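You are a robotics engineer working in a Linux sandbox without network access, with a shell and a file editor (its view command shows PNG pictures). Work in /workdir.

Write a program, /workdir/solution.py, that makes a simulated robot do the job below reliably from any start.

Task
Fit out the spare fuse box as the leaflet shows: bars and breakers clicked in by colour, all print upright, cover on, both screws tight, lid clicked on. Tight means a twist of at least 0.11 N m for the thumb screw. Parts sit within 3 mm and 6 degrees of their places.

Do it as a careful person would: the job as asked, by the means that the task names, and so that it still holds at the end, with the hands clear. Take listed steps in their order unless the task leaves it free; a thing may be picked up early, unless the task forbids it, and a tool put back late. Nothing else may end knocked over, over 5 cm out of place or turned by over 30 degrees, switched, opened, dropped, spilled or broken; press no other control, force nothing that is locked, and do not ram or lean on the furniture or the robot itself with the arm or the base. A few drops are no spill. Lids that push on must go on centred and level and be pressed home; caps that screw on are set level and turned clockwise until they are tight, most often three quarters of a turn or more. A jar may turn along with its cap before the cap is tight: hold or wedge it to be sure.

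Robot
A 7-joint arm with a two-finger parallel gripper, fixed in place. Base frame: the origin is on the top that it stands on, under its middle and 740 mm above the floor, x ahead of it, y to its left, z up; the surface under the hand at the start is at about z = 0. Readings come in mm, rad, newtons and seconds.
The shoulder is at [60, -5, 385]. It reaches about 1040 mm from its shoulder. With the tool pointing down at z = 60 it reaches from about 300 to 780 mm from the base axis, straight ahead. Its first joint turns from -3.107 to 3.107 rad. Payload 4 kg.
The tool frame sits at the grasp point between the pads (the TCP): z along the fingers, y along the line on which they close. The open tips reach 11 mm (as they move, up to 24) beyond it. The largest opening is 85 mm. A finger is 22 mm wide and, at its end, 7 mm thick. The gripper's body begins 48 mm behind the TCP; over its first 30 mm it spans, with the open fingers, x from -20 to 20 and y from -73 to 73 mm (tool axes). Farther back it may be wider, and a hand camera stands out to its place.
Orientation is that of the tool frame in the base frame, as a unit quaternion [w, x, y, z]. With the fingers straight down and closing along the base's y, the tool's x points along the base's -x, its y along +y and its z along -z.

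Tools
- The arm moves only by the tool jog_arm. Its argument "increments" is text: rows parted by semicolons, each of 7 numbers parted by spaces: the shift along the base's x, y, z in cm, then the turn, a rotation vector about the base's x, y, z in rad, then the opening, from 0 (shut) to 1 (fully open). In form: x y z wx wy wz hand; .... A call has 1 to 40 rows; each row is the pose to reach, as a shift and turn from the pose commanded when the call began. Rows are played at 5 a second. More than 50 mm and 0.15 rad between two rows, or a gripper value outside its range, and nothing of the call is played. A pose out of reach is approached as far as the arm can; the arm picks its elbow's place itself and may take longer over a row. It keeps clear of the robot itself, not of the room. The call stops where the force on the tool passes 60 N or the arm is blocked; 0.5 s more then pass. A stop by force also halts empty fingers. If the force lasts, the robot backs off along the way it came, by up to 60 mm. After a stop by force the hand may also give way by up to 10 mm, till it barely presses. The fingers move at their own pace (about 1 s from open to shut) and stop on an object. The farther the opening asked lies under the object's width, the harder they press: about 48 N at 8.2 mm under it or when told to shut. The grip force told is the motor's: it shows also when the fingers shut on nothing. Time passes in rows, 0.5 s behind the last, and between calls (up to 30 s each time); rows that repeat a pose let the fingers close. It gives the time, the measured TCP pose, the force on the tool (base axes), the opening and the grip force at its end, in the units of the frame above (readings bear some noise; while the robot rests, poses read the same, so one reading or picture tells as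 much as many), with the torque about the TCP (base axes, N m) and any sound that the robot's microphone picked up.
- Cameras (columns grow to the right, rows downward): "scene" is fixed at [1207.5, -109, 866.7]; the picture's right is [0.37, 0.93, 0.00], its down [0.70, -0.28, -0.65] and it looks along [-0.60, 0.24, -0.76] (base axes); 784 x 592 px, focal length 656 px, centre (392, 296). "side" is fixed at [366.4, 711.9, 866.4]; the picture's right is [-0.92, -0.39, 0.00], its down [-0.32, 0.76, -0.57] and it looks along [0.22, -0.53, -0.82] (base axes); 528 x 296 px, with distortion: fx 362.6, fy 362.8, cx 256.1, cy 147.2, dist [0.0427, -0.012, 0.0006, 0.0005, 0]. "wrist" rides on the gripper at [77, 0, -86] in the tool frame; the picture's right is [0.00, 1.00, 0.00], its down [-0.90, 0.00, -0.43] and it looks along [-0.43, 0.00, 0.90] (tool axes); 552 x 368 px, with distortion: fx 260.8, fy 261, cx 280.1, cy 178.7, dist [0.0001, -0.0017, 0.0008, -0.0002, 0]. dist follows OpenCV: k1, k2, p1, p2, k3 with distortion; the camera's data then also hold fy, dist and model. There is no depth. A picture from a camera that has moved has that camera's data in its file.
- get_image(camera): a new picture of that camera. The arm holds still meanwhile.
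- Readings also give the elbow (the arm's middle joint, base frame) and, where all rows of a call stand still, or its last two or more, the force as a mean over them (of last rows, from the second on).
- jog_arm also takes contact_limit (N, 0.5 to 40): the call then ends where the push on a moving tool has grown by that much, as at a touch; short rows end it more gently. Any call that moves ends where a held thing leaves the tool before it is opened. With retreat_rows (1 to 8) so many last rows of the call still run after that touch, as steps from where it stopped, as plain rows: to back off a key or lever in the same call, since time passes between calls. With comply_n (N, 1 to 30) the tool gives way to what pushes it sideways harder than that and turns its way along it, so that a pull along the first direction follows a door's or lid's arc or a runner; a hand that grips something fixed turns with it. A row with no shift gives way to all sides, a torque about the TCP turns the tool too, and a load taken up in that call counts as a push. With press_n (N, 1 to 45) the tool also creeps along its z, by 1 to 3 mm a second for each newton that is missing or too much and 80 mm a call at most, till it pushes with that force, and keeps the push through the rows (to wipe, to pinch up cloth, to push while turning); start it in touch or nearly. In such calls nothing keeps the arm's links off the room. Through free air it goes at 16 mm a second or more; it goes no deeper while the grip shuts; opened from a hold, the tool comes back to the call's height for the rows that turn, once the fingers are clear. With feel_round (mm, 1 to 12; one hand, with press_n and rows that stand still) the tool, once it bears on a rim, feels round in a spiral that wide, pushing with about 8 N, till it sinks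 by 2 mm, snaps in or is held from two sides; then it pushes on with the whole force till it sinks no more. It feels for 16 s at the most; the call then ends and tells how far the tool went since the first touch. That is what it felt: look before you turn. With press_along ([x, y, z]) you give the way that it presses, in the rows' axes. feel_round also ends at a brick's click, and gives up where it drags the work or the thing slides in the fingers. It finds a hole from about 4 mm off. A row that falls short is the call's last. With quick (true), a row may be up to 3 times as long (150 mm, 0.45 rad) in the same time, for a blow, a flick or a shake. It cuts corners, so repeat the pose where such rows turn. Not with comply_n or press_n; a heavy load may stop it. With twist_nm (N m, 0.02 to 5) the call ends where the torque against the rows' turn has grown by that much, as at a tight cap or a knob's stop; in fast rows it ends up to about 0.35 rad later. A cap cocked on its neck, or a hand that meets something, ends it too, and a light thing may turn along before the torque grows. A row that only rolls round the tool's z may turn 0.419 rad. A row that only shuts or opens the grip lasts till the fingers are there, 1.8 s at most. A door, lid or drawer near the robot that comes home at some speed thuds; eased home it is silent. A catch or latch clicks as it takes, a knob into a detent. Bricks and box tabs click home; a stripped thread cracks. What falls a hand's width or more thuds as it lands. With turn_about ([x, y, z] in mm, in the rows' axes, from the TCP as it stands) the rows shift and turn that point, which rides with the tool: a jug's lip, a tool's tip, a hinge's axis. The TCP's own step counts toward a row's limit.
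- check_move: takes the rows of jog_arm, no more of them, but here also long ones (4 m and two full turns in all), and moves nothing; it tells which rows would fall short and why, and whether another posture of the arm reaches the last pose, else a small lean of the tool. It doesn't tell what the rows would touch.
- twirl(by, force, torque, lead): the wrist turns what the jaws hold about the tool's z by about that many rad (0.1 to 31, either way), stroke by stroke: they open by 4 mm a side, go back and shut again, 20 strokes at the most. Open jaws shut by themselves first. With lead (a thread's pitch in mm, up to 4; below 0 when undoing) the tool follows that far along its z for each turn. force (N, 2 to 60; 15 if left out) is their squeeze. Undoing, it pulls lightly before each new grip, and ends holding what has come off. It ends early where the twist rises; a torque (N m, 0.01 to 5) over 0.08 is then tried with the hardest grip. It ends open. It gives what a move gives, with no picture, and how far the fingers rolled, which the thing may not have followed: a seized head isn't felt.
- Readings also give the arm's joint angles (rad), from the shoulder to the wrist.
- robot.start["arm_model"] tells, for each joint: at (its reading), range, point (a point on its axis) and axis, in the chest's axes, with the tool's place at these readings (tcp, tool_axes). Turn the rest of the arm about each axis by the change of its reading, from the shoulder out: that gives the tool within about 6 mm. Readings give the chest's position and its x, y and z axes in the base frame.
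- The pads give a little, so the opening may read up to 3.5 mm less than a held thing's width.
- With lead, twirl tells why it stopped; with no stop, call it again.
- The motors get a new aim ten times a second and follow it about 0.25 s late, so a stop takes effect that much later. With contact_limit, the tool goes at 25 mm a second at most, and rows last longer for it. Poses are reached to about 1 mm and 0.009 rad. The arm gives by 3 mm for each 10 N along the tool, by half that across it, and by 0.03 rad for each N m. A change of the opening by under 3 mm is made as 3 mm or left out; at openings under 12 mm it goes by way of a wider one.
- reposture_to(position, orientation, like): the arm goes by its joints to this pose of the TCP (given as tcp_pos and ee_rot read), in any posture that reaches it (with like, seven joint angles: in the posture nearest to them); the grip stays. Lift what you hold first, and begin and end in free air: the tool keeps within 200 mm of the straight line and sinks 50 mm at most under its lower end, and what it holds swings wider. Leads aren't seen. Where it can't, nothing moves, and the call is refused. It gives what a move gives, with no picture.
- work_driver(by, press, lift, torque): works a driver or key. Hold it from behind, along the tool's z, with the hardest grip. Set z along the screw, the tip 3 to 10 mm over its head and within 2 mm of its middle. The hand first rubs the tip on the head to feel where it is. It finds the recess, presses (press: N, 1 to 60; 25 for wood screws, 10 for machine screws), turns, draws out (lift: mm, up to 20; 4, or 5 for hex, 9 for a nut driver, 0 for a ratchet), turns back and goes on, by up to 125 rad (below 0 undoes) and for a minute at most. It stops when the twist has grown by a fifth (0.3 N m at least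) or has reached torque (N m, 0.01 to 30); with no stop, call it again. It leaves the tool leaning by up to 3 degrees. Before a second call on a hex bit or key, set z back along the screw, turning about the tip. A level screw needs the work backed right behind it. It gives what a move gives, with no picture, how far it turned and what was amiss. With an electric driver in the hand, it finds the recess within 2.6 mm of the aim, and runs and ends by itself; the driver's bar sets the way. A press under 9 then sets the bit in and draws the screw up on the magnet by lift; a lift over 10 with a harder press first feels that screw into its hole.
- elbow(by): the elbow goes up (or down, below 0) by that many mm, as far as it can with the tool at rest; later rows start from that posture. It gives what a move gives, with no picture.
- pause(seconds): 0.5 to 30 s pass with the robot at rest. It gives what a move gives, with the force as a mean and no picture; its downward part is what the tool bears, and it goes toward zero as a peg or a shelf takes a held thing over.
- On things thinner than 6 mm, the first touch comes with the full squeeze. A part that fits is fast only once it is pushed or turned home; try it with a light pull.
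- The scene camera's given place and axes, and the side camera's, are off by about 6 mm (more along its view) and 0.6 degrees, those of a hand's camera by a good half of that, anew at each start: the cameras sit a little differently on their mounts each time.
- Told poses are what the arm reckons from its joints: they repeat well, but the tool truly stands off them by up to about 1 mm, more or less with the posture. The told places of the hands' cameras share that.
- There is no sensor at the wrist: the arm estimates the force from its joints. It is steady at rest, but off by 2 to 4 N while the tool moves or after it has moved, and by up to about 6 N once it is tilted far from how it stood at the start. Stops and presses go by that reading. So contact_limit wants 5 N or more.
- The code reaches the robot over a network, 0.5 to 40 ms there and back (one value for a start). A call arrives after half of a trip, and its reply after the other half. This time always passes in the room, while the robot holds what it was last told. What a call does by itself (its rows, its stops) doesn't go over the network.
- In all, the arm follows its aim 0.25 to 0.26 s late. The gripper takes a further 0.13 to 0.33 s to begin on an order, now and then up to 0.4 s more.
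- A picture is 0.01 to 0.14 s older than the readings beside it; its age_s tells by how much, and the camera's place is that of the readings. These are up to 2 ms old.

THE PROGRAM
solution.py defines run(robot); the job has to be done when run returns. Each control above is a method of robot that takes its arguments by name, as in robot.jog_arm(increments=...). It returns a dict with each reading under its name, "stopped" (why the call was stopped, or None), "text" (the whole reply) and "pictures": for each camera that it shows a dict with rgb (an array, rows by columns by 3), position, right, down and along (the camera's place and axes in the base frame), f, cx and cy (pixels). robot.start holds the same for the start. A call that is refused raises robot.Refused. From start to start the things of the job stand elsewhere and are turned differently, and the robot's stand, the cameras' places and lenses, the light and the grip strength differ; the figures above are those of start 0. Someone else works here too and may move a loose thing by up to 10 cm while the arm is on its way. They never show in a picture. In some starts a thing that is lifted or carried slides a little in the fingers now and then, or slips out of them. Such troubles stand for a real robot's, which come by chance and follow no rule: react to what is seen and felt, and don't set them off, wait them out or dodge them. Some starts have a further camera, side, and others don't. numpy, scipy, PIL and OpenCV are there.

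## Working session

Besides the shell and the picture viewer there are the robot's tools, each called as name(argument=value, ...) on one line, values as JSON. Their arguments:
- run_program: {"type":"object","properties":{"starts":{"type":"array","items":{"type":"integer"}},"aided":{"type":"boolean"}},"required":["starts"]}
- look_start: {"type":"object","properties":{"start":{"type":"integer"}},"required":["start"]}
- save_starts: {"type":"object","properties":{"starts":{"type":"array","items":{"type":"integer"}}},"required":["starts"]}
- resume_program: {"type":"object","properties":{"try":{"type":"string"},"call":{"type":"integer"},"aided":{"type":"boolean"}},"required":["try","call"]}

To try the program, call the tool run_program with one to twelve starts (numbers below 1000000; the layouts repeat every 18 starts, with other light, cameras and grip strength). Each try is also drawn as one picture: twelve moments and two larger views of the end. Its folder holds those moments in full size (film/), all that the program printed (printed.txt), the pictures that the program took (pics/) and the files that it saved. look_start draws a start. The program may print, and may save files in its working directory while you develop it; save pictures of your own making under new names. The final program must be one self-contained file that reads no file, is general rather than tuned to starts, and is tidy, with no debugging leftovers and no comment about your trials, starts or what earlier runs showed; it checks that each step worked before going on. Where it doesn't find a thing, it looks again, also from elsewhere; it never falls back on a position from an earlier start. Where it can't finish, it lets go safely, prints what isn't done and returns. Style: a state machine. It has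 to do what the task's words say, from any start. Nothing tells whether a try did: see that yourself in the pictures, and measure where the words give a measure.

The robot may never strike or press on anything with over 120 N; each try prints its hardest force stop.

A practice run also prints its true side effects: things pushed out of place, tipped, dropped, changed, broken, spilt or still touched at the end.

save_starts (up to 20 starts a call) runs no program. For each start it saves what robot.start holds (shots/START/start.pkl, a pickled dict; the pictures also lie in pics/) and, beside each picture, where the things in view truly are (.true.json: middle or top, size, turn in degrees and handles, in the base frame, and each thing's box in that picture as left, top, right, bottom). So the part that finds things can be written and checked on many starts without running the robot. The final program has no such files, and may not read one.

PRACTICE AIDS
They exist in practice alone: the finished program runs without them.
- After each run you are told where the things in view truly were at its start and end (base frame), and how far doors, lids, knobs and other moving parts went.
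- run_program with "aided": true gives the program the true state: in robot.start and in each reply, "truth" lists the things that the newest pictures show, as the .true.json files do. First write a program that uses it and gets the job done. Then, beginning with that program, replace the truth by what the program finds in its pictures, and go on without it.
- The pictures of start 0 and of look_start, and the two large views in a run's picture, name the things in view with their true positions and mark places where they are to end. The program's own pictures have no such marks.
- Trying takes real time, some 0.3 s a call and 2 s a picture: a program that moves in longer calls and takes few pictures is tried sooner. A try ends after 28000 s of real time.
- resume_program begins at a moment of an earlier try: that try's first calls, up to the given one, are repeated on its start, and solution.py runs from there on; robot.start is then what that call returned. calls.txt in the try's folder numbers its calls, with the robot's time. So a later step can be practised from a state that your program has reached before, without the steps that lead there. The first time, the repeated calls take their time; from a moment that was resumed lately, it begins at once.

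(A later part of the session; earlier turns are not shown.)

```bash
cd /workdir; cat src/00*.py src/10_geom.py src/20_shapes.py src/25_parts.py
```

```text
import itertools
from collections import namedtuple
from functools import cached_property, lru_cache

import cv2
import numpy as np
from scipy.spatial.transform import Rotation

# ----------------------------------------------------------------------------
# Geometry. Lengths are in mm, angles in rad, poses are 4 x 4 matrices.
# ----------------------------------------------------------------------------

X, Y, Z = np.eye(3)
DEG = np.pi / 180


def pose(rot=None, pos=(0, 0, 0)):
    result = np.eye(4)
    if rot is not None:
        result[:3, :3] = rot
    result[:3, 3] = pos
    return result


def shift(x=0.0, y=0.0, z=0.0):
    return pose(None, (x, y, z))


def rotation(vector):
    return cv2.Rodrigues(np.asarray(vector, float))[0]


def rotation_vector(rot):
    return Rotation.from_matrix(rot).as_rotvec()


def turn(axis, angle):
    return pose(rotation(np.asarray(axis) * angle))


def inverse(frame):
    return pose(frame[:3, :3].T, -frame[:3, :3].T @ frame[:3, 3])


def apply(frame, points):
    return np.asarray(points) @ frame[:3, :3].T + frame[:3, 3]


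def unit(vectors):
    return vectors / np.maximum(np.linalg.norm(vectors, axis=-1, keepdims=True), 1e-9)


def yaw_of(frame):
    return np.arctan2(frame[1, 0], frame[0, 0])


def angle_between(a, b):
    return np.arccos(np.clip(np.dot(unit(a), unit(b)), -1, 1))


def gap(a, b):
    """Distance and angle from one pose to another."""
    cosine = (np.trace(a[:3, :3].T @ b[:3, :3]) - 1) / 2
    return np.linalg.norm(a[:3, 3] - b[:3, 3]), np.arccos(np.clip(cosine, -1, 1))


def swing(a, b):
    """The shortest rotation that takes direction a to direction b."""
    return rotation(unit(np.cross(a, b)) * angle_between(a, b))


def nudged(frame, step, about):
    """The pose shifted by step[:3] and turned by step[3:] about a point, in the outer axes."""
    rot = rotation(step[3:])
    return pose(rot, about - rot @ about + step[:3]) @ frame


def spread(low, high, step):
    """The middles of equal pieces, about one step long, between two values."""
    count = max(1, int(round((high - low) / step)))
    return low + (np.arange(count) + 0.5) * (high - low) / count


def span(low, high, step):
    """Values from low to high, both included, at most one step apart."""
    return np.linspace(low, high, int(np.ceil((high - low) / step - 1e-9)) + 1)


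def grid(*axes):
    return np.stack(np.meshgrid(*axes, indexing='ij'), -1).reshape(-1, len(axes))


def directions(count):
    """Unit vectors spread evenly over all sides."""
    z, angle = spread(-1, 1, 2 / count), np.arange(count) * np.pi * (3 - np.sqrt(5))
    return np.c_[np.sqrt(1 - z * z) * np.cos(angle), np.sqrt(1 - z * z) * np.sin(angle), z]


def evenly(weights, count):
    """So many indices, each drawn about as often as its weight says."""
    return np.searchsorted(np.cumsum(weights), spread(0, 1, 1 / count) * np.sum(weights))


def poses(rot, pos):
    """Many poses at once; the two arguments broadcast."""
    shape = np.broadcast_shapes(np.shape(rot)[:-2], np.shape(pos)[:-1])
    result = np.tile(np.eye(4), shape + (1, 1))
    result[..., :3, :3], result[..., :3, 3] = rot, pos
    return result


def rotations(vectors):
    return Rotation.from_rotvec(np.array(vectors, float)).as_matrix()


# ----------------------------------------------------------------------------
# Shapes of the things, as blocks and upright rods. Origin: middle of the underside.
# ----------------------------------------------------------------------------

(AIR, WHITE, BLACK, GREEN, RED, BLUE, YELLOW, PURPLE, BRASS, STEEL,
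 WOOD, SMOKE, MAT, TABLE, PAPER) = range(15)
PRINT = 0.5     # depth given to printed patches and holes, which are no obstacles
SKETCH = 48     # points of each kind in a shape's sketch
SIDES = directions(90)


class Shape:
    """blocks: (x0, x1, y0, y1, z0, z1, material); rods: (x, y, radius, z0, z1, material).

    Where two overlap, the later one shows.
    """

    def __init__(self, blocks, rods=(), step=3.0):
        blocks = np.array(blocks, float).reshape(-1, 7)
        self.rods = np.array(rods, float).reshape(-1, 6)
        self.material = np.r_[blocks[:, 6], self.rods[:, 5]].astype(int)
        swell = 1e-4 * np.arange(len(self.material))[:, None]
        self.low = np.sort(blocks[:, :6].reshape(-1, 3, 2))[..., 0] - swell[:len(blocks)]
        self.high = np.sort(blocks[:, :6].reshape(-1, 3, 2))[..., 1] + swell[:len(blocks)]
        self.rods[:, 3:5] += swell[len(blocks):] * [-1, 1]
        x, y, radius, z0, z1 = self.rods[:, :5].T
        low = np.r_[self.low, np.c_[x - radius, y - radius, z0]]
        high = np.r_[self.high, np.c_[x + radius, y + radius, z1]]
        self.pieces = np.stack([low, high], 1)
        self.hulls = self.pieces[(high - low).min(1) > PRINT + 0.1]
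        self.bounds = np.array([low.min(0), high.max(0)])
        self.middle = self.bounds.mean(0)
        self.radius = np.linalg.norm(self.bounds[1] - self.middle)
        self.corners = grid(*self.bounds.T)
        self.step = step
        self.sketches = {}
        self.edge_points, self.edge_ways = self._edges()

    def material_at(self, points):
        within = ((points[:, None] > self.low) & (points[:, None] < self.high)).all(-1)
        x, y, radius, z0, z1 = self.rods[:, :5].T
        round_ = np.hypot(points[:, :1] - x, points[:, 1:2] - y) < radius
        within = np.c_[within, round_ & (points[:, 2:] > z0) & (points[:, 2:] < z1)]
        last = within.shape[1] - 1 - within[:, ::-1].argmax(1)
        return np.where(within.any(1), self.material[last], AIR)

    def _edges(self):
        """Points on the creases and colour borders, with the direction of each."""
        points, ways, sides = [], [], []
        for low, high in zip(self.low, self.high):
            for axis in range(3):
                if high[axis] - low[axis] < 2.0:
                    continue
                values = [[a, b] for a, b in zip(low, high)]
                values[axis] = spread(low[axis], high[axis], self.step)
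                for point in grid(*values):
                    points.append(point)
                    ways.append(np.eye(3)[axis])
                    sides.append(np.eye(3)[axis - 1])
        for x, y, radius, z0, z1, _ in self.rods:
            for z, angle in grid([z0, z1], spread(0, 2 * np.pi, min(self.step / radius, 0.8))):
                points.append([x + radius * np.cos(angle), y + radius * np.sin(angle), z])
                ways.append([-np.sin(angle), np.cos(angle), 0])
                sides.append(Z)
        points, ways, sides = np.array(points), np.array(ways), np.array(sides)
        round_about = np.array([self.material_at(points + 0.2 * (a * sides + b * np.cross(ways, sides)))
                                for a, b in grid([-1, 1], [-1, 1])])
        filled = (round_about != AIR).sum(0)
        mixed = np.where(round_about == AIR, 99, round_about).min(0) != round_about.max(0)
        real = (filled % 2 == 1) | ((filled == 2) & mixed)
        return points[real], ways[real]

    def edges_from(self, eye):
        """The edge points together with the outlines that the rods show to an eye."""
        points, ways = [self.edge_points], [self.edge_ways]
        for x, y, radius, z0, z1, _ in self.rods:
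            distance = np.hypot(eye[0] - x, eye[1] - y)
            if z1 - z0 > 4 and distance > 1.5 * radius:
                angle = np.arctan2(eye[1] - y, eye[0] - x) + np.arccos(radius / distance) * np.array([-1, 1])
                angle, z = grid(angle, spread(z0, z1, self.step)).T
                points.append(np.c_[x + radius * np.cos(angle), y + radius * np.sin(angle), z])
                ways.append(np.tile(Z, (len(z), 1)))
        return np.concatenate(points), np.concatenate(ways)

    def aspect(self, eye, fineness):
        """The edges that an eye of this angular fineness sees.

        For each: point, direction, a step across it, the materials before and after, the change of normal.
        """
        points, ways = self.edges_from(eye)
        distance = np.linalg.norm(points - eye, axis=1)
        keep = np.linalg.norm(np.cross(ways, points - eye), axis=1) > 0.3 * distance
        keep &= (1 - self.cast(eye, points - eye)[0]) * distance < 0.5
        points, ways, distance = points[keep], ways[keep], distance[keep]
        aside = unit(np.cross(ways, points - eye)) * (fineness * distance)[:, None]
        (depth0, left, normal0), (depth1, right, normal1) = (self.cast(eye, points + s * aside - eye) for s in (-1, 1))
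        jump = np.abs(np.minimum(depth0, 9) - np.minimum(depth1, 9)) * distance > 6
        keep = (left != right) | (left != AIR) & (jump | ((normal0 * normal1).sum(1) < 0.5))
        return [field[keep] for field in (points, ways, aside, left, right, normal1 - normal0)]

    def sketch(self, index):
        """A few points on the faces and edges that show from one of SIDES: faces, materials, edges, directions."""
        if index not in self.sketches:
            eye = self.middle + SIDES[index] * (250 + self.radius)
            across = swing(Z, SIDES[index])[:, :2]
            rays = self.middle - eye + grid(*[spread(-1.2, 1.2, 0.04)] * 2) @ across.T * self.radius
            length, material, _ = self.cast(eye, rays)
            share = np.bincount(material)[material] ** -0.5 * (material != AIR)
            faces = evenly(share, SKETCH)
            points, ways, _, left, right, _ = self.aspect(eye, 0.004)
            edges = evenly(np.where(left != right, 1.0, 0.4), SKETCH)
            self.sketches[index] = (eye + rays[faces] * length[faces, None], material[faces], points[edges], ways[edges])
        return self.sketches[index]

    def cast(self, eye, rays):
        """Where rays from the eye first hit: length in rays (inf for a miss), material, normal."""
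        rays = np.where(np.abs(rays) < 1e-9, 1e-9, rays)
        eye = np.broadcast_to(eye, rays.shape)
        rows = np.arange(len(rays))
        a, b = (self.low - eye[:, None]) / rays[:, None], (self.high - eye[:, None]) / rays[:, None]
        enter, leave = np.minimum(a, b), np.maximum(a, b).min(-1)
        face = enter.argmax(-1)
        enter = enter.max(-1)
        if len(self.rods):
            offset = eye[:, None, :2] - self.rods[:, :2]
            square = (rays[:, :2] ** 2).sum(1)[:, None]
            half = (offset * rays[:, None, :2]).sum(-1) / square
            room = half ** 2 - ((offset ** 2).sum(-1) - self.rods[:, 2] ** 2) / square
            root = np.sqrt(np.maximum(room, 0))
            a, b = (self.rods[:, 3] - eye[:, 2:]) / rays[:, 2:], (self.rods[:, 4] - eye[:, 2:]) / rays[:, 2:]
            face = np.c_[face, np.where(np.minimum(a, b) > -half - root, 2, 3)]
            enter = np.c_[enter, np.maximum(np.minimum(a, b), -half - root)]
            leave = np.c_[leave, np.where(room > 0, np.minimum(np.maximum(a, b), root - half), -np.inf)]
        enter = np.where((enter < leave) & (enter > 0), enter, np.inf)
        first = enter.argmin(1)
        length, face = enter[rows, first], face[rows, first]
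        hit = np.isfinite(length)
        normal = -np.sign(rays) * (face[:, None] == np.arange(3))
        curved = hit & (face == 3)
        if curved.any():
            spot = eye[curved] + rays[curved] * length[curved, None]
            normal[curved, :2] = unit(spot[:, :2] - self.rods[first[curved] - len(self.low), :2])
        return length, np.where(hit, self.material[first], AIR), normal * hit[:, None]


def block(x, y, z, material):
    """A block from its three ranges; a single number stands for a range about zero."""
    return tuple(v for r in (x, y, z) for v in ((-r, r) if np.isscalar(r) else r)) + (material,)


def patch(x, y, z, material):
    return block(x, y, (z - PRINT, z), material)


def spot(x, y, radius, z, material):
    return x, y, radius, z - PRINT, z, material


def walls(outer, inner, z, material):
    """Four walls between two half sizes."""
    return ([block((s * inner[0], s * outer[0]), outer[1], z, material) for s in (-1, 1)]
            + [block(outer[0], (s * inner[1], s * outer[1]), z, material) for s in (-1, 1)])


STRIP = (GREEN, RED, BLUE, YELLOW, PURPLE)


def box_shape():
    blocks = [block(130, 85, (0, 3), STEEL), block(124, 74, (3, 7), WHITE)]
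    blocks += walls((124, 74), (117, 67), (7, 22), WHITE) + walls((119.5, 69.5), (117, 67), (22, 30), WHITE)
    blocks += [block(70, 17.5, (13.5, 14.5), STEEL)]
    blocks += [patch((x - 5, x + 5), 2.5, 14.5, BLACK) for x in range(-50, 51, 25)]
    blocks += [patch((18 * k - 26, 18 * k - 10), (-60.5, -43.5), 7, colour) for k, colour in enumerate(STRIP)]
    for s, colour in ((-1, BLUE), (1, GREEN)):
        blocks += [block((s * 63.5, s * 67.5), 12, (14.5, 26.5), WHITE),
                   block((s * 12, s * 68), (49, 61), (7, 21), WHITE),
                   block((s * 20, s * 60), (53.5, 56.5), (21, 26), colour),
                   patch((s * 72, s * 84), (49.2, 60.8), 7, colour)]
    rods = [rod for x in (-105, 105) for rod in
            ((x, 0, 6.5, 7, 45, WHITE), (x, 0, 6.5, 45, 59, BRASS), spot(x, 0, 3, 59, BLACK))]
    return Shape(blocks, rods, step=5)


def module_shape(half, colour):
    blocks = [block(half, 40, (6, 50), WHITE), block(half, 22.5, (50, 67), colour),
              patch(half - 1, (1, 21), 67, WHITE), block(half - 2, (-15, -7), (67, 75), BLACK)]
    blocks += [block(half, (s * 18, s * 40), (0, 6), WHITE) for s in (-1, 1)]
    return Shape(blocks)


def bar_shape(colour):
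    blocks = [block(28, 6, (6, 16), colour), block(25.5, 4, (16, 22.3), BRASS)]
    blocks += [block(28, (s * 2, s * 6), (0, 6), colour) for s in (-1, 1)]
    return Shape(blocks, step=2.5)


def cover_shape():
    blocks = walls((124, 74), (121, 71), (0, 37), WHITE) + walls((124, 74), (64, 23.5), (37, 40), WHITE)
    blocks += walls((67, 27), (64, 23.5), (40, 52), WHITE)
    blocks += [patch((-56, -38), (-62, -55), 40, YELLOW), patch((-51, -43), (-55, -47), 40, YELLOW)]
    return Shape(blocks, [spot(x, 0, 3, 40, BLACK) for x in (-105, 105)], step=5)


def leaflet_shape():
    """The panel, with its foot edge along x and its print towards z."""
    blocks = [block(210, (0, 300), (-4, 0), PAPER), patch((46, 154), (14, 84), 0, STEEL)]
    blocks += [patch(200, (y - 2, y + 2), 0, STEEL) for y in (12, 100, 187, 274)]
    blocks += [patch((x - 2, x + 2), (y, 274), 0, STEEL) for x, y in ((-200, 12), (-100, 100), (0, 12), (100, 100), (200, 12))]
    return Shape(blocks, step=12)


class Kind:
    """What is known of one sort of thing.

    marks: (material, point) of the spots by which it is told at first sight.
    faces: where the pads may take it: the closing axis, and the ranges along it and the next two axes.
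    tumbles: (axis, quarter turns) to the other poses in which it stays on a level top.
    turns: how many equal looks it has in a turn about its own z (0: it is round).
    slant: how far the hand may lean against the thing's z when it is fitted.
    """

    def __init__(self, shape, marks, faces=(), tumbles=(), turns=1, slant=0.0, upright=np.eye(4)):
        self.shape, self.marks, self.faces, self.turns, self.slant = shape, marks, faces, turns, slant
        self.spins = poses(rotations(np.outer(np.arange(turns or 24) * 2 * np.pi / (turns or 24), Z)), np.zeros(3))
        self.rests = [upright]
        for axis, quarters in tumbles:
            rest = turn(axis, quarters * np.pi / 2)
            self.rests.append(shift(z=-apply(rest, shape.corners)[:, 2].min()) @ rest)


def module_kind(half, colour):
    marks = [(BLACK, (0, -11, 71)), (WHITE, (0, 0, 35))] if colour == WHITE else [(colour, (0, -6, 60))]
    faces = [(1, (-22.5, 22.5), (50, 67), (-half, half)), (0, (-half, half), (-22, 22), (10, 62))]
    return Kind(module_shape(half, colour), marks, faces, [(Y, 1), (Y, -1), (X, 1), (X, -1)])


def bar_kind(colour):
    faces = [(0, (-28, 28), (-6, 6), (0, 16)), (1, (-6, 6), (0, 16), (-20, 20)), (2, (0, 22.3), (-20, 20), (-4, 4))]
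    return Kind(bar_shape(colour), [(colour, (0, 0, 9))], faces, [(X, 1), (X, 2)], turns=2)


BOARD = Shape([block(420, 155, (0, 10), MAT)], step=12)
LEAFLET = leaflet_shape()
BOX = Kind(box_shape(), [(BRASS, (x, 0, 56)) for x in (-105, 105)])
HOLDER = Kind(Shape([block(42, 16, (0, 16), WOOD)], [spot(x, 0, 2.5, 16, BLACK) for x in (-22, 22)]),
              [(WOOD, (0, 0, 16))], turns=2)
BARS = {colour: bar_kind(colour) for colour in (BLUE, GREEN)}
MAIN = module_kind(17.75, WHITE)
BREAKERS = {colour: module_kind(8.75, colour) for colour in STRIP}
COVER = Kind(cover_shape(), [(YELLOW, (-47, -56, 40)), (BLACK, (-105, 0, 40))],
             [(1, (-27, 27), (40, 52), (-67, 67))], slant=65 * DEG)
SCREW = Kind(Shape([], [(0, 0, 2, 0, 14, STEEL), (0, 0, 9.6, 14, 29, BLACK)], step=1.5), [(BLACK, (0, 0, 22))],
             [(1, (-9.6, 9.6), (14, 29), (-2, 2))], [(X, 1), (X, 2)], turns=0, upright=shift(z=-14))
LID = Kind(Shape([block(70.5, 30, (0, 20), SMOKE)], step=4), [(SMOKE, (0, 0, 20))],
           [(1, (-30, 30), (3, 20), (-70, 70))], turns=2, slant=25 * DEG)cat: 'src/00*.py': No such file or directory
```

```bash
cd /workdir; cat src/30_view.py src/35_search.py
```

```text
# ----------------------------------------------------------------------------
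# Pictures, and fitting shapes to them
# ----------------------------------------------------------------------------

MAT_RGB = np.array([76.0, 92.0, 85.0])
WHITE_RGB = np.array([1.0, 1.0, 0.93])
# Per material: the ends of its run of hues (red - green, blue - green, over brightness), which
# glare pales; the scatter about that run; the least and the greatest log brightness.
TONES = np.array([
    (0.00, 0.00, 0.00, 0.01, 99.0, -9.0, 9.0),          # AIR
    (-0.02, -0.04, 0.04, -0.13, 0.035, 4.0, 5.8),       # WHITE
    (-0.03, -0.01, 0.07, -0.11, 0.060, 0.0, 4.2),       # BLACK
    (-0.32, -0.33, -1.30, -0.93, 0.070, 3.2, 5.3),      # GREEN
    (0.40, -0.05, 1.40, -0.08, 0.060, 3.3, 5.3),        # RED
    (-0.08, 0.20, -0.58, 0.80, 0.085, 3.4, 5.3),        # BLUE
    (0.10, -0.40, 0.30, -0.87, 0.060, 3.8, 5.5),        # YELLOW
    (0.13, 0.16, 0.41, 0.65, 0.055, 3.5, 5.3),          # PURPLE
    (0.08, -0.35, 0.38, -0.72, 0.100, 3.7, 5.6),        # BRASS
    (-0.04, -0.03, 0.07, -0.24, 0.045, 4.1, 5.9),       # STEEL
    (0.17, -0.23, 0.33, -0.39, 0.045, 3.5, 5.1),        # WOOD
    (-0.10, -0.05, 0.01, -0.04, 0.025, 4.2, 5.4),       # SMOKE
    (-0.19, -0.07, -0.14, -0.09, 0.025, 3.5, 4.7),      # MAT
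    (0.02, -0.10, 0.11, -0.18, 0.025, 4.3, 5.6),        # TABLE
    (-0.02, -0.04, 0.07, -0.16, 0.040, 4.0, 5.6),       # PAPER
], np.float32)


def tone(rgb):
    red, green, blue = np.moveaxis(rgb, -1, 0)
    level = (red + green + blue) / 3 + 8
    return np.stack([(red - green) / level, (blue - green) / level, np.log(level)], -1)


def likeness(tones, material):
    """From 0 to 1, how well tones suit a material; anything suits AIR."""
    a0, b0, a1, b1, scatter, least, most = np.moveaxis(TONES[material], -1, 0)
    a, b, level = tones[..., 0] - a0, tones[..., 1] - b0, tones[..., 2]
    along = np.clip((a * (a1 - a0) + b * (b1 - b0)) / ((a1 - a0) ** 2 + (b1 - b0) ** 2), 0, 1)
    miss = ((a - along * (a1 - a0)) ** 2 + (b - along * (b1 - b0)) ** 2) / scatter ** 2
    miss += ((level - np.clip(level, least, most)) / 0.15) ** 2
    return 1 / (1 + (miss / 3) ** 2)


def teal(rgb):
    """Pixels that may be the mat, whatever the camera's colour cast."""
    a, b, level = np.moveaxis(tone(rgb), -1, 0)
    return (a > -0.4) & (a < -0.05) & (np.abs(b + 0.06) < 0.18) & (level > 3.6) & (level < 5.2)


def colour_gain(pictures):
    """The gain per channel that brings the teal mat to its usual colour."""
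    pixels = np.concatenate([cv2.blur(p['rgb'], (5, 5))[::3, ::3].reshape(-1, 3) for p in pictures]).astype(np.float32)
    mat = pixels[teal(pixels)]
    if len(mat) < 50:
        return np.ones(3)
    return MAT_RGB / np.median(mat[mat[:, 1] >= np.percentile(mat[:, 1], 30)], 0)


def sample(image, pixels):
    flat = pixels.reshape(-1, 2).astype(np.float32)
    width = 1024
    padded = np.zeros((-(-len(flat) // width) * width or width, 2), np.float32)
    padded[:len(flat)] = flat
    values = cv2.remap(image, padded.reshape(-1, width, 2), None, cv2.INTER_LINEAR, borderMode=cv2.BORDER_REPLICATE)
    return values.reshape(-1, *image.shape[2:])[:len(flat)].reshape(*pixels.shape[:-1], *image.shape[2:])


class View:
    """A picture with its camera. mount corrects the told place of the camera."""

    def __init__(self, picture, gain, mount=np.eye(4)):
        self.picture = picture
        self.told = pose(np.array([picture['right'], picture['down'], picture['along']]).T, picture['position'])
        self.told[:3, :3] = Rotation.from_matrix(self.told[:3, :3]).as_matrix()
        self.frame = self.told @ mount
        self.focal = np.array([picture['f'], picture.get('fy', picture['f'])])
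        self.centre = np.array([picture['cx'], picture['cy']])
        self.lens = np.array(picture.get('dist', np.zeros(5)), float)
        brightest = 250 * (gain / WHITE_RGB).min() * WHITE_RGB
        self.rgb = cv2.GaussianBlur(np.minimum(picture['rgb'] * gain, brightest).astype(np.float32), (0, 0), 0.6)
        self.clear = np.zeros(self.rgb.shape[:2], np.float32)     # 1 where the hand hides nothing
        self.clear[3:-3, 3:-3] = 1
        self.maps = {}

    @property
    def eye(self):
        return self.frame[:3, 3]

    def project(self, points):
        return self.pixels_of((points - self.eye) @ self.frame[:3, :3])

    def pixels_of(self, local):
        """Pixels of points given in the camera's axes; those far out of sight go outside."""
        flat = np.clip(local[..., :2] / np.maximum(local[..., 2:], 1e-3), -1.5, 1.5)
        x, y = flat[..., :1], flat[..., 1:]
        k1, k2, p1, p2, k3 = self.lens
        r2 = x * x + y * y
        bent = flat * (1 + r2 * (k1 + r2 * (k2 + r2 * k3)) + 2 * (p1 * y + p2 * x)) + r2 * [p2, p1]
        return bent * self.focal + self.centre

    def rays(self, pixels):
        matrix = np.array([[self.focal[0], 0, self.centre[0]], [0, self.focal[1], self.centre[1]], [0, 0, 1]])
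        flat = cv2.undistortPoints(np.asarray(pixels, float).reshape(-1, 1, 2), matrix, self.lens)[:, 0]
        return unit(np.c_[flat, np.ones(len(flat))]) @ self.frame[:3, :3].T

    def sees(self, points):
        return sample(self.clear, self.project(points)) > 0.99

    @cached_property
    def tones(self):
        return tone(cv2.GaussianBlur(self.rgb, (0, 0), 0.8))

    def likeness(self, material):
        if material not in self.maps:
            self.maps[material] = likeness(self.tones, material)
        return self.maps[material]

    @cached_property
    def grain(self):
        """The picture's edges, thinned, as vectors at twice the angle of their gradient."""
        logs = np.log(cv2.GaussianBlur(self.rgb, (0, 0), 0.5) + 20)
        logs = 2 * logs - logs.mean(-1, keepdims=True)
        dx, dy = (cv2.Sobel(logs, cv2.CV_32F, k, 1 - k) / 8 for k in (1, 0))
        double = np.dstack([(dx * dx - dy * dy).mean(-1), (2 * dx * dy).mean(-1)])
        power = np.linalg.norm(double, axis=-1)
        angle = np.arctan2(double[..., 1], double[..., 0]) / 2
        way = np.dstack([np.cos(angle), np.sin(angle)])
        pixels = np.indices(power.shape)[::-1].transpose(1, 2, 0)
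        ridge = (power >= sample(power, pixels + way)) & (power > sample(power, pixels - way))
        return double * (ridge * self.clear / (power + 0.025 ** 2))[..., None]

    def blurred_grain(self, width):
        if ('grain', width) not in self.maps:
            self.maps['grain', width] = np.clip(cv2.GaussianBlur(self.grain, (0, 0), width) * 2.5 * width, -1, 1)
        return self.maps['grain', width]


def hidden(eye, points, others):
    """Which points lie behind one of the other things, given as (shape, pose)."""
    result = np.zeros(len(points), bool)
    rays = points - eye
    for shape, frame in others:
        to_middle = apply(frame, shape.middle) - eye
        reach = np.clip(rays @ to_middle / (rays ** 2).sum(1), 0, 1)
        near = ~result & (np.linalg.norm(rays * reach[:, None] - to_middle, axis=1) < shape.radius)
        if near.any():
            length = shape.cast(apply(inverse(frame), eye), rays[near] @ frame[:3, :3])[0]
            result[near] = (1 - length) * np.linalg.norm(rays[near], axis=1) > 2.0
    return result


class Outline:
    """The edges of a shape that a view should show, and what the picture holds across each."""

    def __init__(self, shape, frame, view, others, reach):
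        self.view = view
        eye = apply(inverse(frame), view.eye)
        points, ways, aside, left, right, fold = shape.aspect(eye, 1.2 / view.focal[0])
        keep = view.sees(apply(frame, points))
        keep[keep] = ~hidden(view.eye, apply(frame, points[keep]), others)
        self.points, self.left, self.right = points[keep], left[keep], right[keep]
        self.rise = fold[keep] @ frame[2, :3]
        self.worth = np.where(self.left != self.right, 1.0, 0.5)
        placed = apply(frame, self.points)
        self.pixels = view.project(placed)
        along = unit(view.project(placed + ways[keep] @ frame[:3, :3].T * 0.5) - self.pixels)
        self.across = along[:, ::-1] * [1, -1]
        towards = view.project(placed + aside[keep] @ frame[:3, :3].T) - self.pixels
        self.across *= np.sign((self.across * towards).sum(1))[:, None]
        self._scan(along, reach)

    def _scan(self, along, reach):
        """The three best steps in the picture across each point: offsets and strengths."""
        offsets = np.arange(-reach - 2, reach + 2.1, 0.5)
        line = self.pixels[:, None] + offsets[:, None] * self.across[:, None]
        rgb = sum(sample(self.view.rgb, line + s * along[:, None]) for s in (-1, 0, 1)) / 3
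        tones = tone(rgb)
        change = (rgb[:, 5:-3] - rgb[:, 3:-5]) / (rgb[:, 4:-4].mean(-1, keepdims=True) + 20)
        grey = change.mean(-1)
        slope = np.sqrt(grey ** 2 + 4 * ((change - grey[..., None]) ** 2).mean(-1))
        steep = np.linalg.norm(rgb[:, 5:-3] - rgb[:, 3:-5], axis=-1)
        steep = np.sqrt(steep * slope)
        left, right = self.left[:, None], self.right[:, None]
        suits = ((0.1 + 0.9 * np.maximum(likeness(tones[:, :-8], left), likeness(tones[:, 1:-7], left)))
                 * (0.1 + 0.9 * np.maximum(likeness(tones[:, 8:], right), likeness(tones[:, 7:-1], right))))
        strength = slope ** 2 / (slope ** 2 + 0.035 ** 2) * suits
        strength *= np.where((left == right) & (grey * self.rise[:, None] < -0.005), 0.3, 1)
        strength *= sample(self.view.clear, line[:, 4:-4]) > 0.99
        peak = (steep[:, 1:-1] >= steep[:, :-2]) & (steep[:, 1:-1] > steep[:, 2:])
        strength = strength[:, 1:-1] * peak
        best = np.argsort(-strength, axis=1)[:, :3]
        before, at, after = (np.take_along_axis(steep, best + k, 1) for k in range(3))
        fine = np.clip(0.5 * (before - after) / np.minimum(before - 2 * at + after, -1e-6), -0.5, 0.5)
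        self.offsets = offsets[5 + best] + 0.5 * fine
        self.strengths = np.take_along_axis(strength, best, 1)

    def misses(self, frame, width, camera=None):
        """For a pose of the shape: each point's distance to its edge in pixels, and its weight."""
        camera = self.view.frame if camera is None else camera
        pixels = self.view.pixels_of(apply(inverse(camera) @ frame, self.points))
        miss = self.offsets - ((pixels - self.pixels) * self.across).sum(1)[:, None]
        weight = self.strengths * np.exp(-0.5 * (miss / width) ** 2)
        total = weight.sum(1)
        return (miss * weight).sum(1) / (total + 1e-9), self.worth * np.minimum(total, 1)

    def slopes(self, frame, about, camera=None):
        """How the points move across their edges for a small shift and turn of the shape."""
        camera = self.view.frame if camera is None else camera
        placed = apply(frame, self.points)
        local = apply(inverse(camera), placed)
        pull = self.across * self.view.focal / local[:, 2:]
        pull = np.c_[pull, -(pull * local[:, :2]).sum(1) / local[:, 2]] @ camera[:3, :3].T
        return np.c_[pull, np.cross(placed - about, pull)]


Fit = namedtuple('Fit', 'pose score count')


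def fit(shape, frame, views, others=(), slack=(20, 20, 20, 0.3, 0.3, 0.3), reaches=(8, 4, 2), axes=np.eye(3)):
    """Moves a shape till its edges lie on those in the views.

    slack: how far it may well be from the pose given, as shifts and turns in those axes.
    """
    both = np.kron(np.eye(2), axes)
    start, stiffness = frame, both / np.square(slack) @ both.T
    outlines = []
    for reach in reaches:
        outlines = [Outline(shape, frame, view, others, reach + 1) for view in views]
        for width in np.array([0.7, 0.55, 0.45, 0.35, 0.35]) * reach:
            about = apply(frame, shape.middle)
            gone = np.r_[about - apply(start, shape.middle), rotation_vector(frame[:3, :3] @ start[:3, :3].T)]
            matrix, vector = stiffness, -stiffness @ gone
            for outline in outlines:
                miss, weight = outline.misses(frame, width)
                slopes = outline.slopes(frame, about)
                weighted = slopes.T * (weight / (4 * width ** 2))
                matrix, vector = matrix + weighted @ slopes, vector + weighted @ miss
            frame = nudged(frame, 1.3 * np.linalg.solve(matrix, vector), about)
    count = sum(outline.worth.sum() for outline in outlines)
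    return Fit(frame, sum(outline.misses(frame, 0.9)[1].sum() for outline in outlines) / (count + 1e-9), count)


def calibrate(shape, frame, views, mount, reaches=(10, 6, 4, 2, 2)):
    """Finds the hand camera's true mount together with the pose of a level thing seen from several sides."""
    stiffness = 1 / np.square([50, 50, 1.0, 0.002, 0.002, 1, 4, 4, 4, 0.01, 0.01, 0.01])
    start = frame
    for reach in reaches:
        for view in views:
            view.frame = view.told @ mount
        outlines = [Outline(shape, frame, view, (), reach + 1) for view in views]
        for width in np.array([0.7, 0.55, 0.45, 0.35, 0.35]) * reach:
            about = apply(frame, shape.middle)
            gone = np.r_[about - apply(start, shape.middle), rotation_vector(frame[:3, :3] @ start[:3, :3].T),
                         mount[:3, 3], rotation_vector(mount[:3, :3])]
            matrix, vector = np.diag(stiffness), -stiffness * gone
            for outline in outlines:
                camera = outline.view.told @ mount
                miss, weight = outline.misses(frame, width, camera)
                slopes = np.c_[outline.slopes(frame, about, camera),
                               -outline.slopes(frame, camera[:3, 3], camera) @ np.kron(np.eye(2), camera[:3, :3])]
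                weighted = slopes.T * (weight / (4 * width ** 2))
                matrix, vector = matrix + weighted @ slopes, vector + weighted @ miss
            step = 1.3 * np.linalg.solve(matrix, vector)
            frame, mount = nudged(frame, step[:6], about), mount @ pose(rotation(step[9:]), step[6:9])
    for view in views:
        view.frame = view.told @ mount
    return mount, frame


# ----------------------------------------------------------------------------
# Searching pictures for a shape
# ----------------------------------------------------------------------------

RANDOM = np.random.default_rng(0)
FREE = np.array([1, 1, 0.7, 0.7, 0.7, 1])
LEVEL = np.array([1, 1, 0.1, 0.01, 0.01, 1])


def resemblance(shape, frames, views, blur, stride=1):
    """For many poses, from about 0 to 1: how like the shape's sketch the views look there."""
    total, seen = np.zeros(len(frames)), np.zeros(len(frames))
    middles = frames[:, :3, :3] @ shape.middle + frames[:, :3, 3]
    materials = np.unique(shape.material)
    for view in views:
        height, width = view.clear.shape
        local = (middles - view.eye) @ view.frame[:3, :3]
        margin = shape.radius * view.focal[0] / np.maximum(local[:, 2:], 1)
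        pixels = view.pixels_of(local)
        inside = np.flatnonzero(((pixels > -margin / 2) & (pixels < [width, height] + margin / 2)).all(1) & (local[:, 2] > 40))
        if not len(inside):
            continue
        grain = view.blurred_grain(float(np.clip(np.round(blur * view.focal[0] / np.median(local[inside, 2])), 1, 6)))
        maps = np.stack([(2 * view.likeness(m) - 1) * view.clear for m in materials])
        for chunk in np.array_split(inside, -(-len(inside) // 4000)):
            placed = (inverse(view.frame) @ frames[chunk]).astype(np.float32)
            sides, which = np.unique(((-local[chunk, None] @ placed[:, :3, :3])[:, 0] @ SIDES.T).argmax(1), return_inverse=True)
            faces, material, edges, ways = (np.array(field)[:, ::stride] for field in zip(*map(shape.sketch, sides)))
            points = np.concatenate([faces, edges, edges + ways], 1).astype(np.float32)[which]
            points = points @ placed[:, :3, :3].transpose(0, 2, 1) + placed[:, None, :3, 3]
            on_faces, on_edges, ahead = np.split(points[..., :2] / np.maximum(points[..., 2:], 1), 3, axis=1)
            along = ahead - on_edges
            along = (along[..., 0] + 1j * along[..., 1]) ** 2
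            (fx, fy), (ex, ey) = (np.clip(np.moveaxis(p * view.focal + view.centre + 0.5, -1, 0), 0,
                                          [[[width - 1]], [[height - 1]]]).astype(int) for p in (on_faces, on_edges))
            colour = maps[np.searchsorted(materials, material)[which], fy, fx].mean(1)
            found = grain[ey, ex]
            edge = -((found[..., 0] * along.real + found[..., 1] * along.imag) / (np.abs(along) + 1e-12)).mean(1)
            total[chunk] += 0.4 * colour + 0.9 * edge
            seen[chunk] += view.clear[fy, fx].mean(1)
    return total / (seen + 0.5)


def distinct(shape, frames, scores, count, apart):
    """The best poses, leaving out those whose corners lie near a better one's."""
    order = np.argsort(-scores)[:100 * count]
    corners = frames[order, :3, :3] @ shape.corners.T + frames[order, :3, 3:]
    chosen, left = [], np.arange(len(order))
    while len(left) and len(chosen) < count:
        chosen.append(order[left[0]])
        left = left[np.abs(corners[left] - corners[left[0]]).max((1, 2)) > apart]
    return np.array(chosen, int)


def climb(shape, frames, views, freedom, blurs=(4, 4, 3, 3, 2, 2, 1.5, 1.5), axes=np.eye(3)):
    """Improves poses by random steps. freedom: 0 to 1 for each shift and turn in those axes."""
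    tries = 24
    for blur in blurs:
        steps = RANDOM.normal(size=(len(frames), tries, 6)) * freedom * blur * 0.6
        steps = (steps * (RANDOM.random(steps.shape) < 0.6)) @ np.kron(np.eye(2), axes.T)
        steps[:, 0] = 0
        rot = rotations(steps[..., 3:].reshape(-1, 3) * 1.6 / shape.radius).reshape(-1, tries, 3, 3) @ frames[:, None, :3, :3]
        middles = frames[:, :3, :3] @ shape.middle + frames[:, :3, 3]
        trials = poses(rot, middles[:, None] + steps[..., :3] - rot @ shape.middle)
        scores = resemblance(shape, trials.reshape(-1, 4, 4), views, blur).reshape(-1, tries)
        frames, scores = trials[np.arange(len(frames)), scores.argmax(1)], scores.max(1)
    return frames, scores


def rated(shape, result, views):
    """A fit with its score made up of the edges that were met and the overall resemblance."""
    edges = result.score * result.count / (result.count + 25)
    return result._replace(score=(edges + resemblance(shape, result.pose[None], views, 1.5)[0]) / 2)


def best_fit(shape, guesses, views, others, freedom, axes=np.eye(3)):
    """The pose that suits the views best, starting from many rough guesses."""
    for stride, count in ((3, 2500), (1, 40)):
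        scores = resemblance(shape, guesses, views, 4, stride)
        guesses = guesses[np.argsort(-scores)[:count] if stride > 1 else distinct(shape, guesses, scores, count, 8)]
    frames, scores = climb(shape, guesses, views, freedom, axes=axes)
    results = []
    for index in distinct(shape, frames, scores, 4, 4):
        if scores[index] > scores.max() - 0.12:
            result = fit(shape, frames[index], views, others, freedom * [8, 8, 8, 0.2, 0.2, 0.2], (4, 2), axes)
            results.append(rated(shape, result, views))
    return max(results, key=lambda result: result.score)


def key_map(view, material, others):
    """Where a view shows a material that the known things don't account for: pale ones broadly, others in spots."""
    pale = material in (WHITE, SMOKE)
    known = np.zeros(view.clear.shape, np.uint8)
    for shape, frame in others:
        for (low, high), own in zip(shape.pieces, shape.material):
            if own in (material, PAPER) or pale and own != MAT:
                pixels = view.project(apply(frame, grid(*zip(low, high))))
                cv2.fillConvexPoly(known, cv2.convexHull(np.round(pixels).astype(np.int32)), 1)
    image = view.likeness(material) * (1 - cv2.dilate(known, np.ones((3, 3), np.uint8))) * view.clear
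    scale = view.focal[0] / max(view.eye[2] - 40, 80)
    if pale:
        return cv2.blur(image * (1 - 0.6 * view.likeness(TABLE)), (int(40 * scale),) * 2)
    image = cv2.blur(image, (max(2, int(3 * scale)),) * 2)
    image = cv2.morphologyEx(image, cv2.MORPH_TOPHAT, np.ones((int(45 * scale),) * 2, np.uint8))
    return cv2.dilate(image, np.ones((int(4 * scale) * 2 + 1,) * 2, np.uint8))


def seeds(points, maps, views, count):
    """Those of the points that stand out most in the views' maps."""
    total, seen = np.zeros(len(points)), np.zeros(len(points))
    for view, image in zip(views, maps):
        clear, value = sample(np.dstack([view.clear, image]), view.project(points)).T
        total, seen = total + clear * value, seen + clear
    share = total / (seen + 0.3)
    order = np.argsort(-share)[:count]
    return points[order[share[order] > 0.2]]


def tops(places, others):
    """The height of the table, or of what stands on it, at each place."""
    heights = np.zeros(len(places))
    for shape, frame in others:
        near = np.flatnonzero(np.linalg.norm(places - apply(frame, shape.middle)[:2], axis=1) < shape.radius)
        if len(near):
            eyes = apply(inverse(frame), np.c_[places[near], np.full(len(near), 500.0)])
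            heights[near] = np.maximum(heights[near], 500 - shape.cast(eyes, np.tile(-frame[2, :3], (len(near), 1)))[0])
    return heights


def search(kind, views, others, places, anyhow=False):
    """The best fit of a thing that rests near one of the places, or lies there anyhow; None if nothing shows."""
    guesses, ground = [], tops(places, others)
    for material, mark in kind.marks:
        maps = [key_map(view, material, others) for view in views]
        if anyhow:
            near = seeds(np.array([(x, y, z) for z in range(8, 110, 6) for x, y in places]), maps, views, 600)
            if len(near):
                rot = Rotation.random(50000, random_state=RANDOM).as_matrix()
                guesses.append(poses(rot, near[RANDOM.integers(len(near), size=len(rot))] - rot @ mark))
            continue
        for rest in kind.rests:
            points = np.c_[places, ground + apply(rest, mark)[2]][ground < 30]
            near = seeds(points, maps, views, 600 if material in (BLACK, WHITE, SMOKE) else 250)
            whole = 2 * np.pi / (1 if abs(rest[2, 2]) < 0.5 else kind.turns or 50)
            rot = rotations(np.outer(spread(0, whole, min(0.3, 9 / kind.shape.radius)), Z)) @ rest[:3, :3]
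            guesses.append(poses(rot, near[:, None] - rot @ mark).reshape(-1, 4, 4))
    if not sum(map(len, guesses)):
        return None
    return best_fit(kind.shape, np.concatenate(guesses), views, others, FREE if anyhow or len(kind.rests) > 1 else LEVEL)


def find_board(pictures):
    """The rough pose of the teal board, with its y towards the robot, or None."""
    step, xs, ys = 10.0, np.arange(-200, 1400, 10.0), np.arange(-1000, 1000, 10.0)
    points = grid(xs, ys, [10])
    votes, seen = np.zeros(len(points)), np.zeros(len(points))
    for picture in pictures:
        view = View(picture, np.ones(3))
        inside = view.sees(points)
        if inside.sum() > 500:
            tones = tone(sample(cv2.blur(view.rgb, (3, 3)), view.project(points)))
            table = np.median(tones[inside & (tones[:, 2] >= np.percentile(tones[inside, 2], 85))], 0)
            a, b, level = (tones - table).T
            votes += inside * ((a < -0.11) & (a > -0.4) & (np.abs(b - 0.04) < 0.12) & (level < -0.2) & (level > -1.7))
            seen += inside
    image = (votes / np.maximum(seen, 1)).reshape(len(xs), len(ys)).astype(np.float32)
    offsets = grid(*[np.arange(-52, 53) * step] * 2, [0])
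    best = (0.2, None)
    for yaw in spread(0, np.pi, 1.5 * DEG):
        beyond = (np.abs(offsets @ rotation(Z * yaw)) - BOARD.bounds[1])[:, :2].max(1).reshape(105, 105)
        inner, rim = (beyond < 0) * (1.0 + 2 * (beyond > -30)), (beyond >= 0) & (beyond < 40)
        scores = cv2.filter2D(image, -1, inner / inner.sum() - rim / rim.sum(), borderType=cv2.BORDER_CONSTANT)
        if scores.max() > best[0]:
            best = (scores.max(), shift(*points[scores.argmax(), :2]) @ turn(Z, yaw))
    board = best[1]
    return board if board is None or board[:2, 1] @ board[:2, 3] < 0 else board @ turn(Z, np.pi)


def find_leaflet(views, board):
    """The fit of the leaflet's panel, which faces the board from the robot's side."""
    x, y, yaw = grid(span(-250, 250, 10), span(140, 300, 10), span(-0.4, 0.4, 0.04)).T
    guesses = board @ poses(rotations(np.outer(yaw, Z)), np.c_[x, y, 0 * x + 4]) @ turn(X, 60 * DEG)
    scores = resemblance(LEAFLET, guesses, views, 7)
    frames, scores = climb(LEAFLET, guesses[distinct(LEAFLET, guesses, scores, 20, 20)], views, LEVEL, (7, 7, 5, 5, 4, 3, 3, 2))
    return Fit(frames[scores.argmax()], scores.max(), 0)
```

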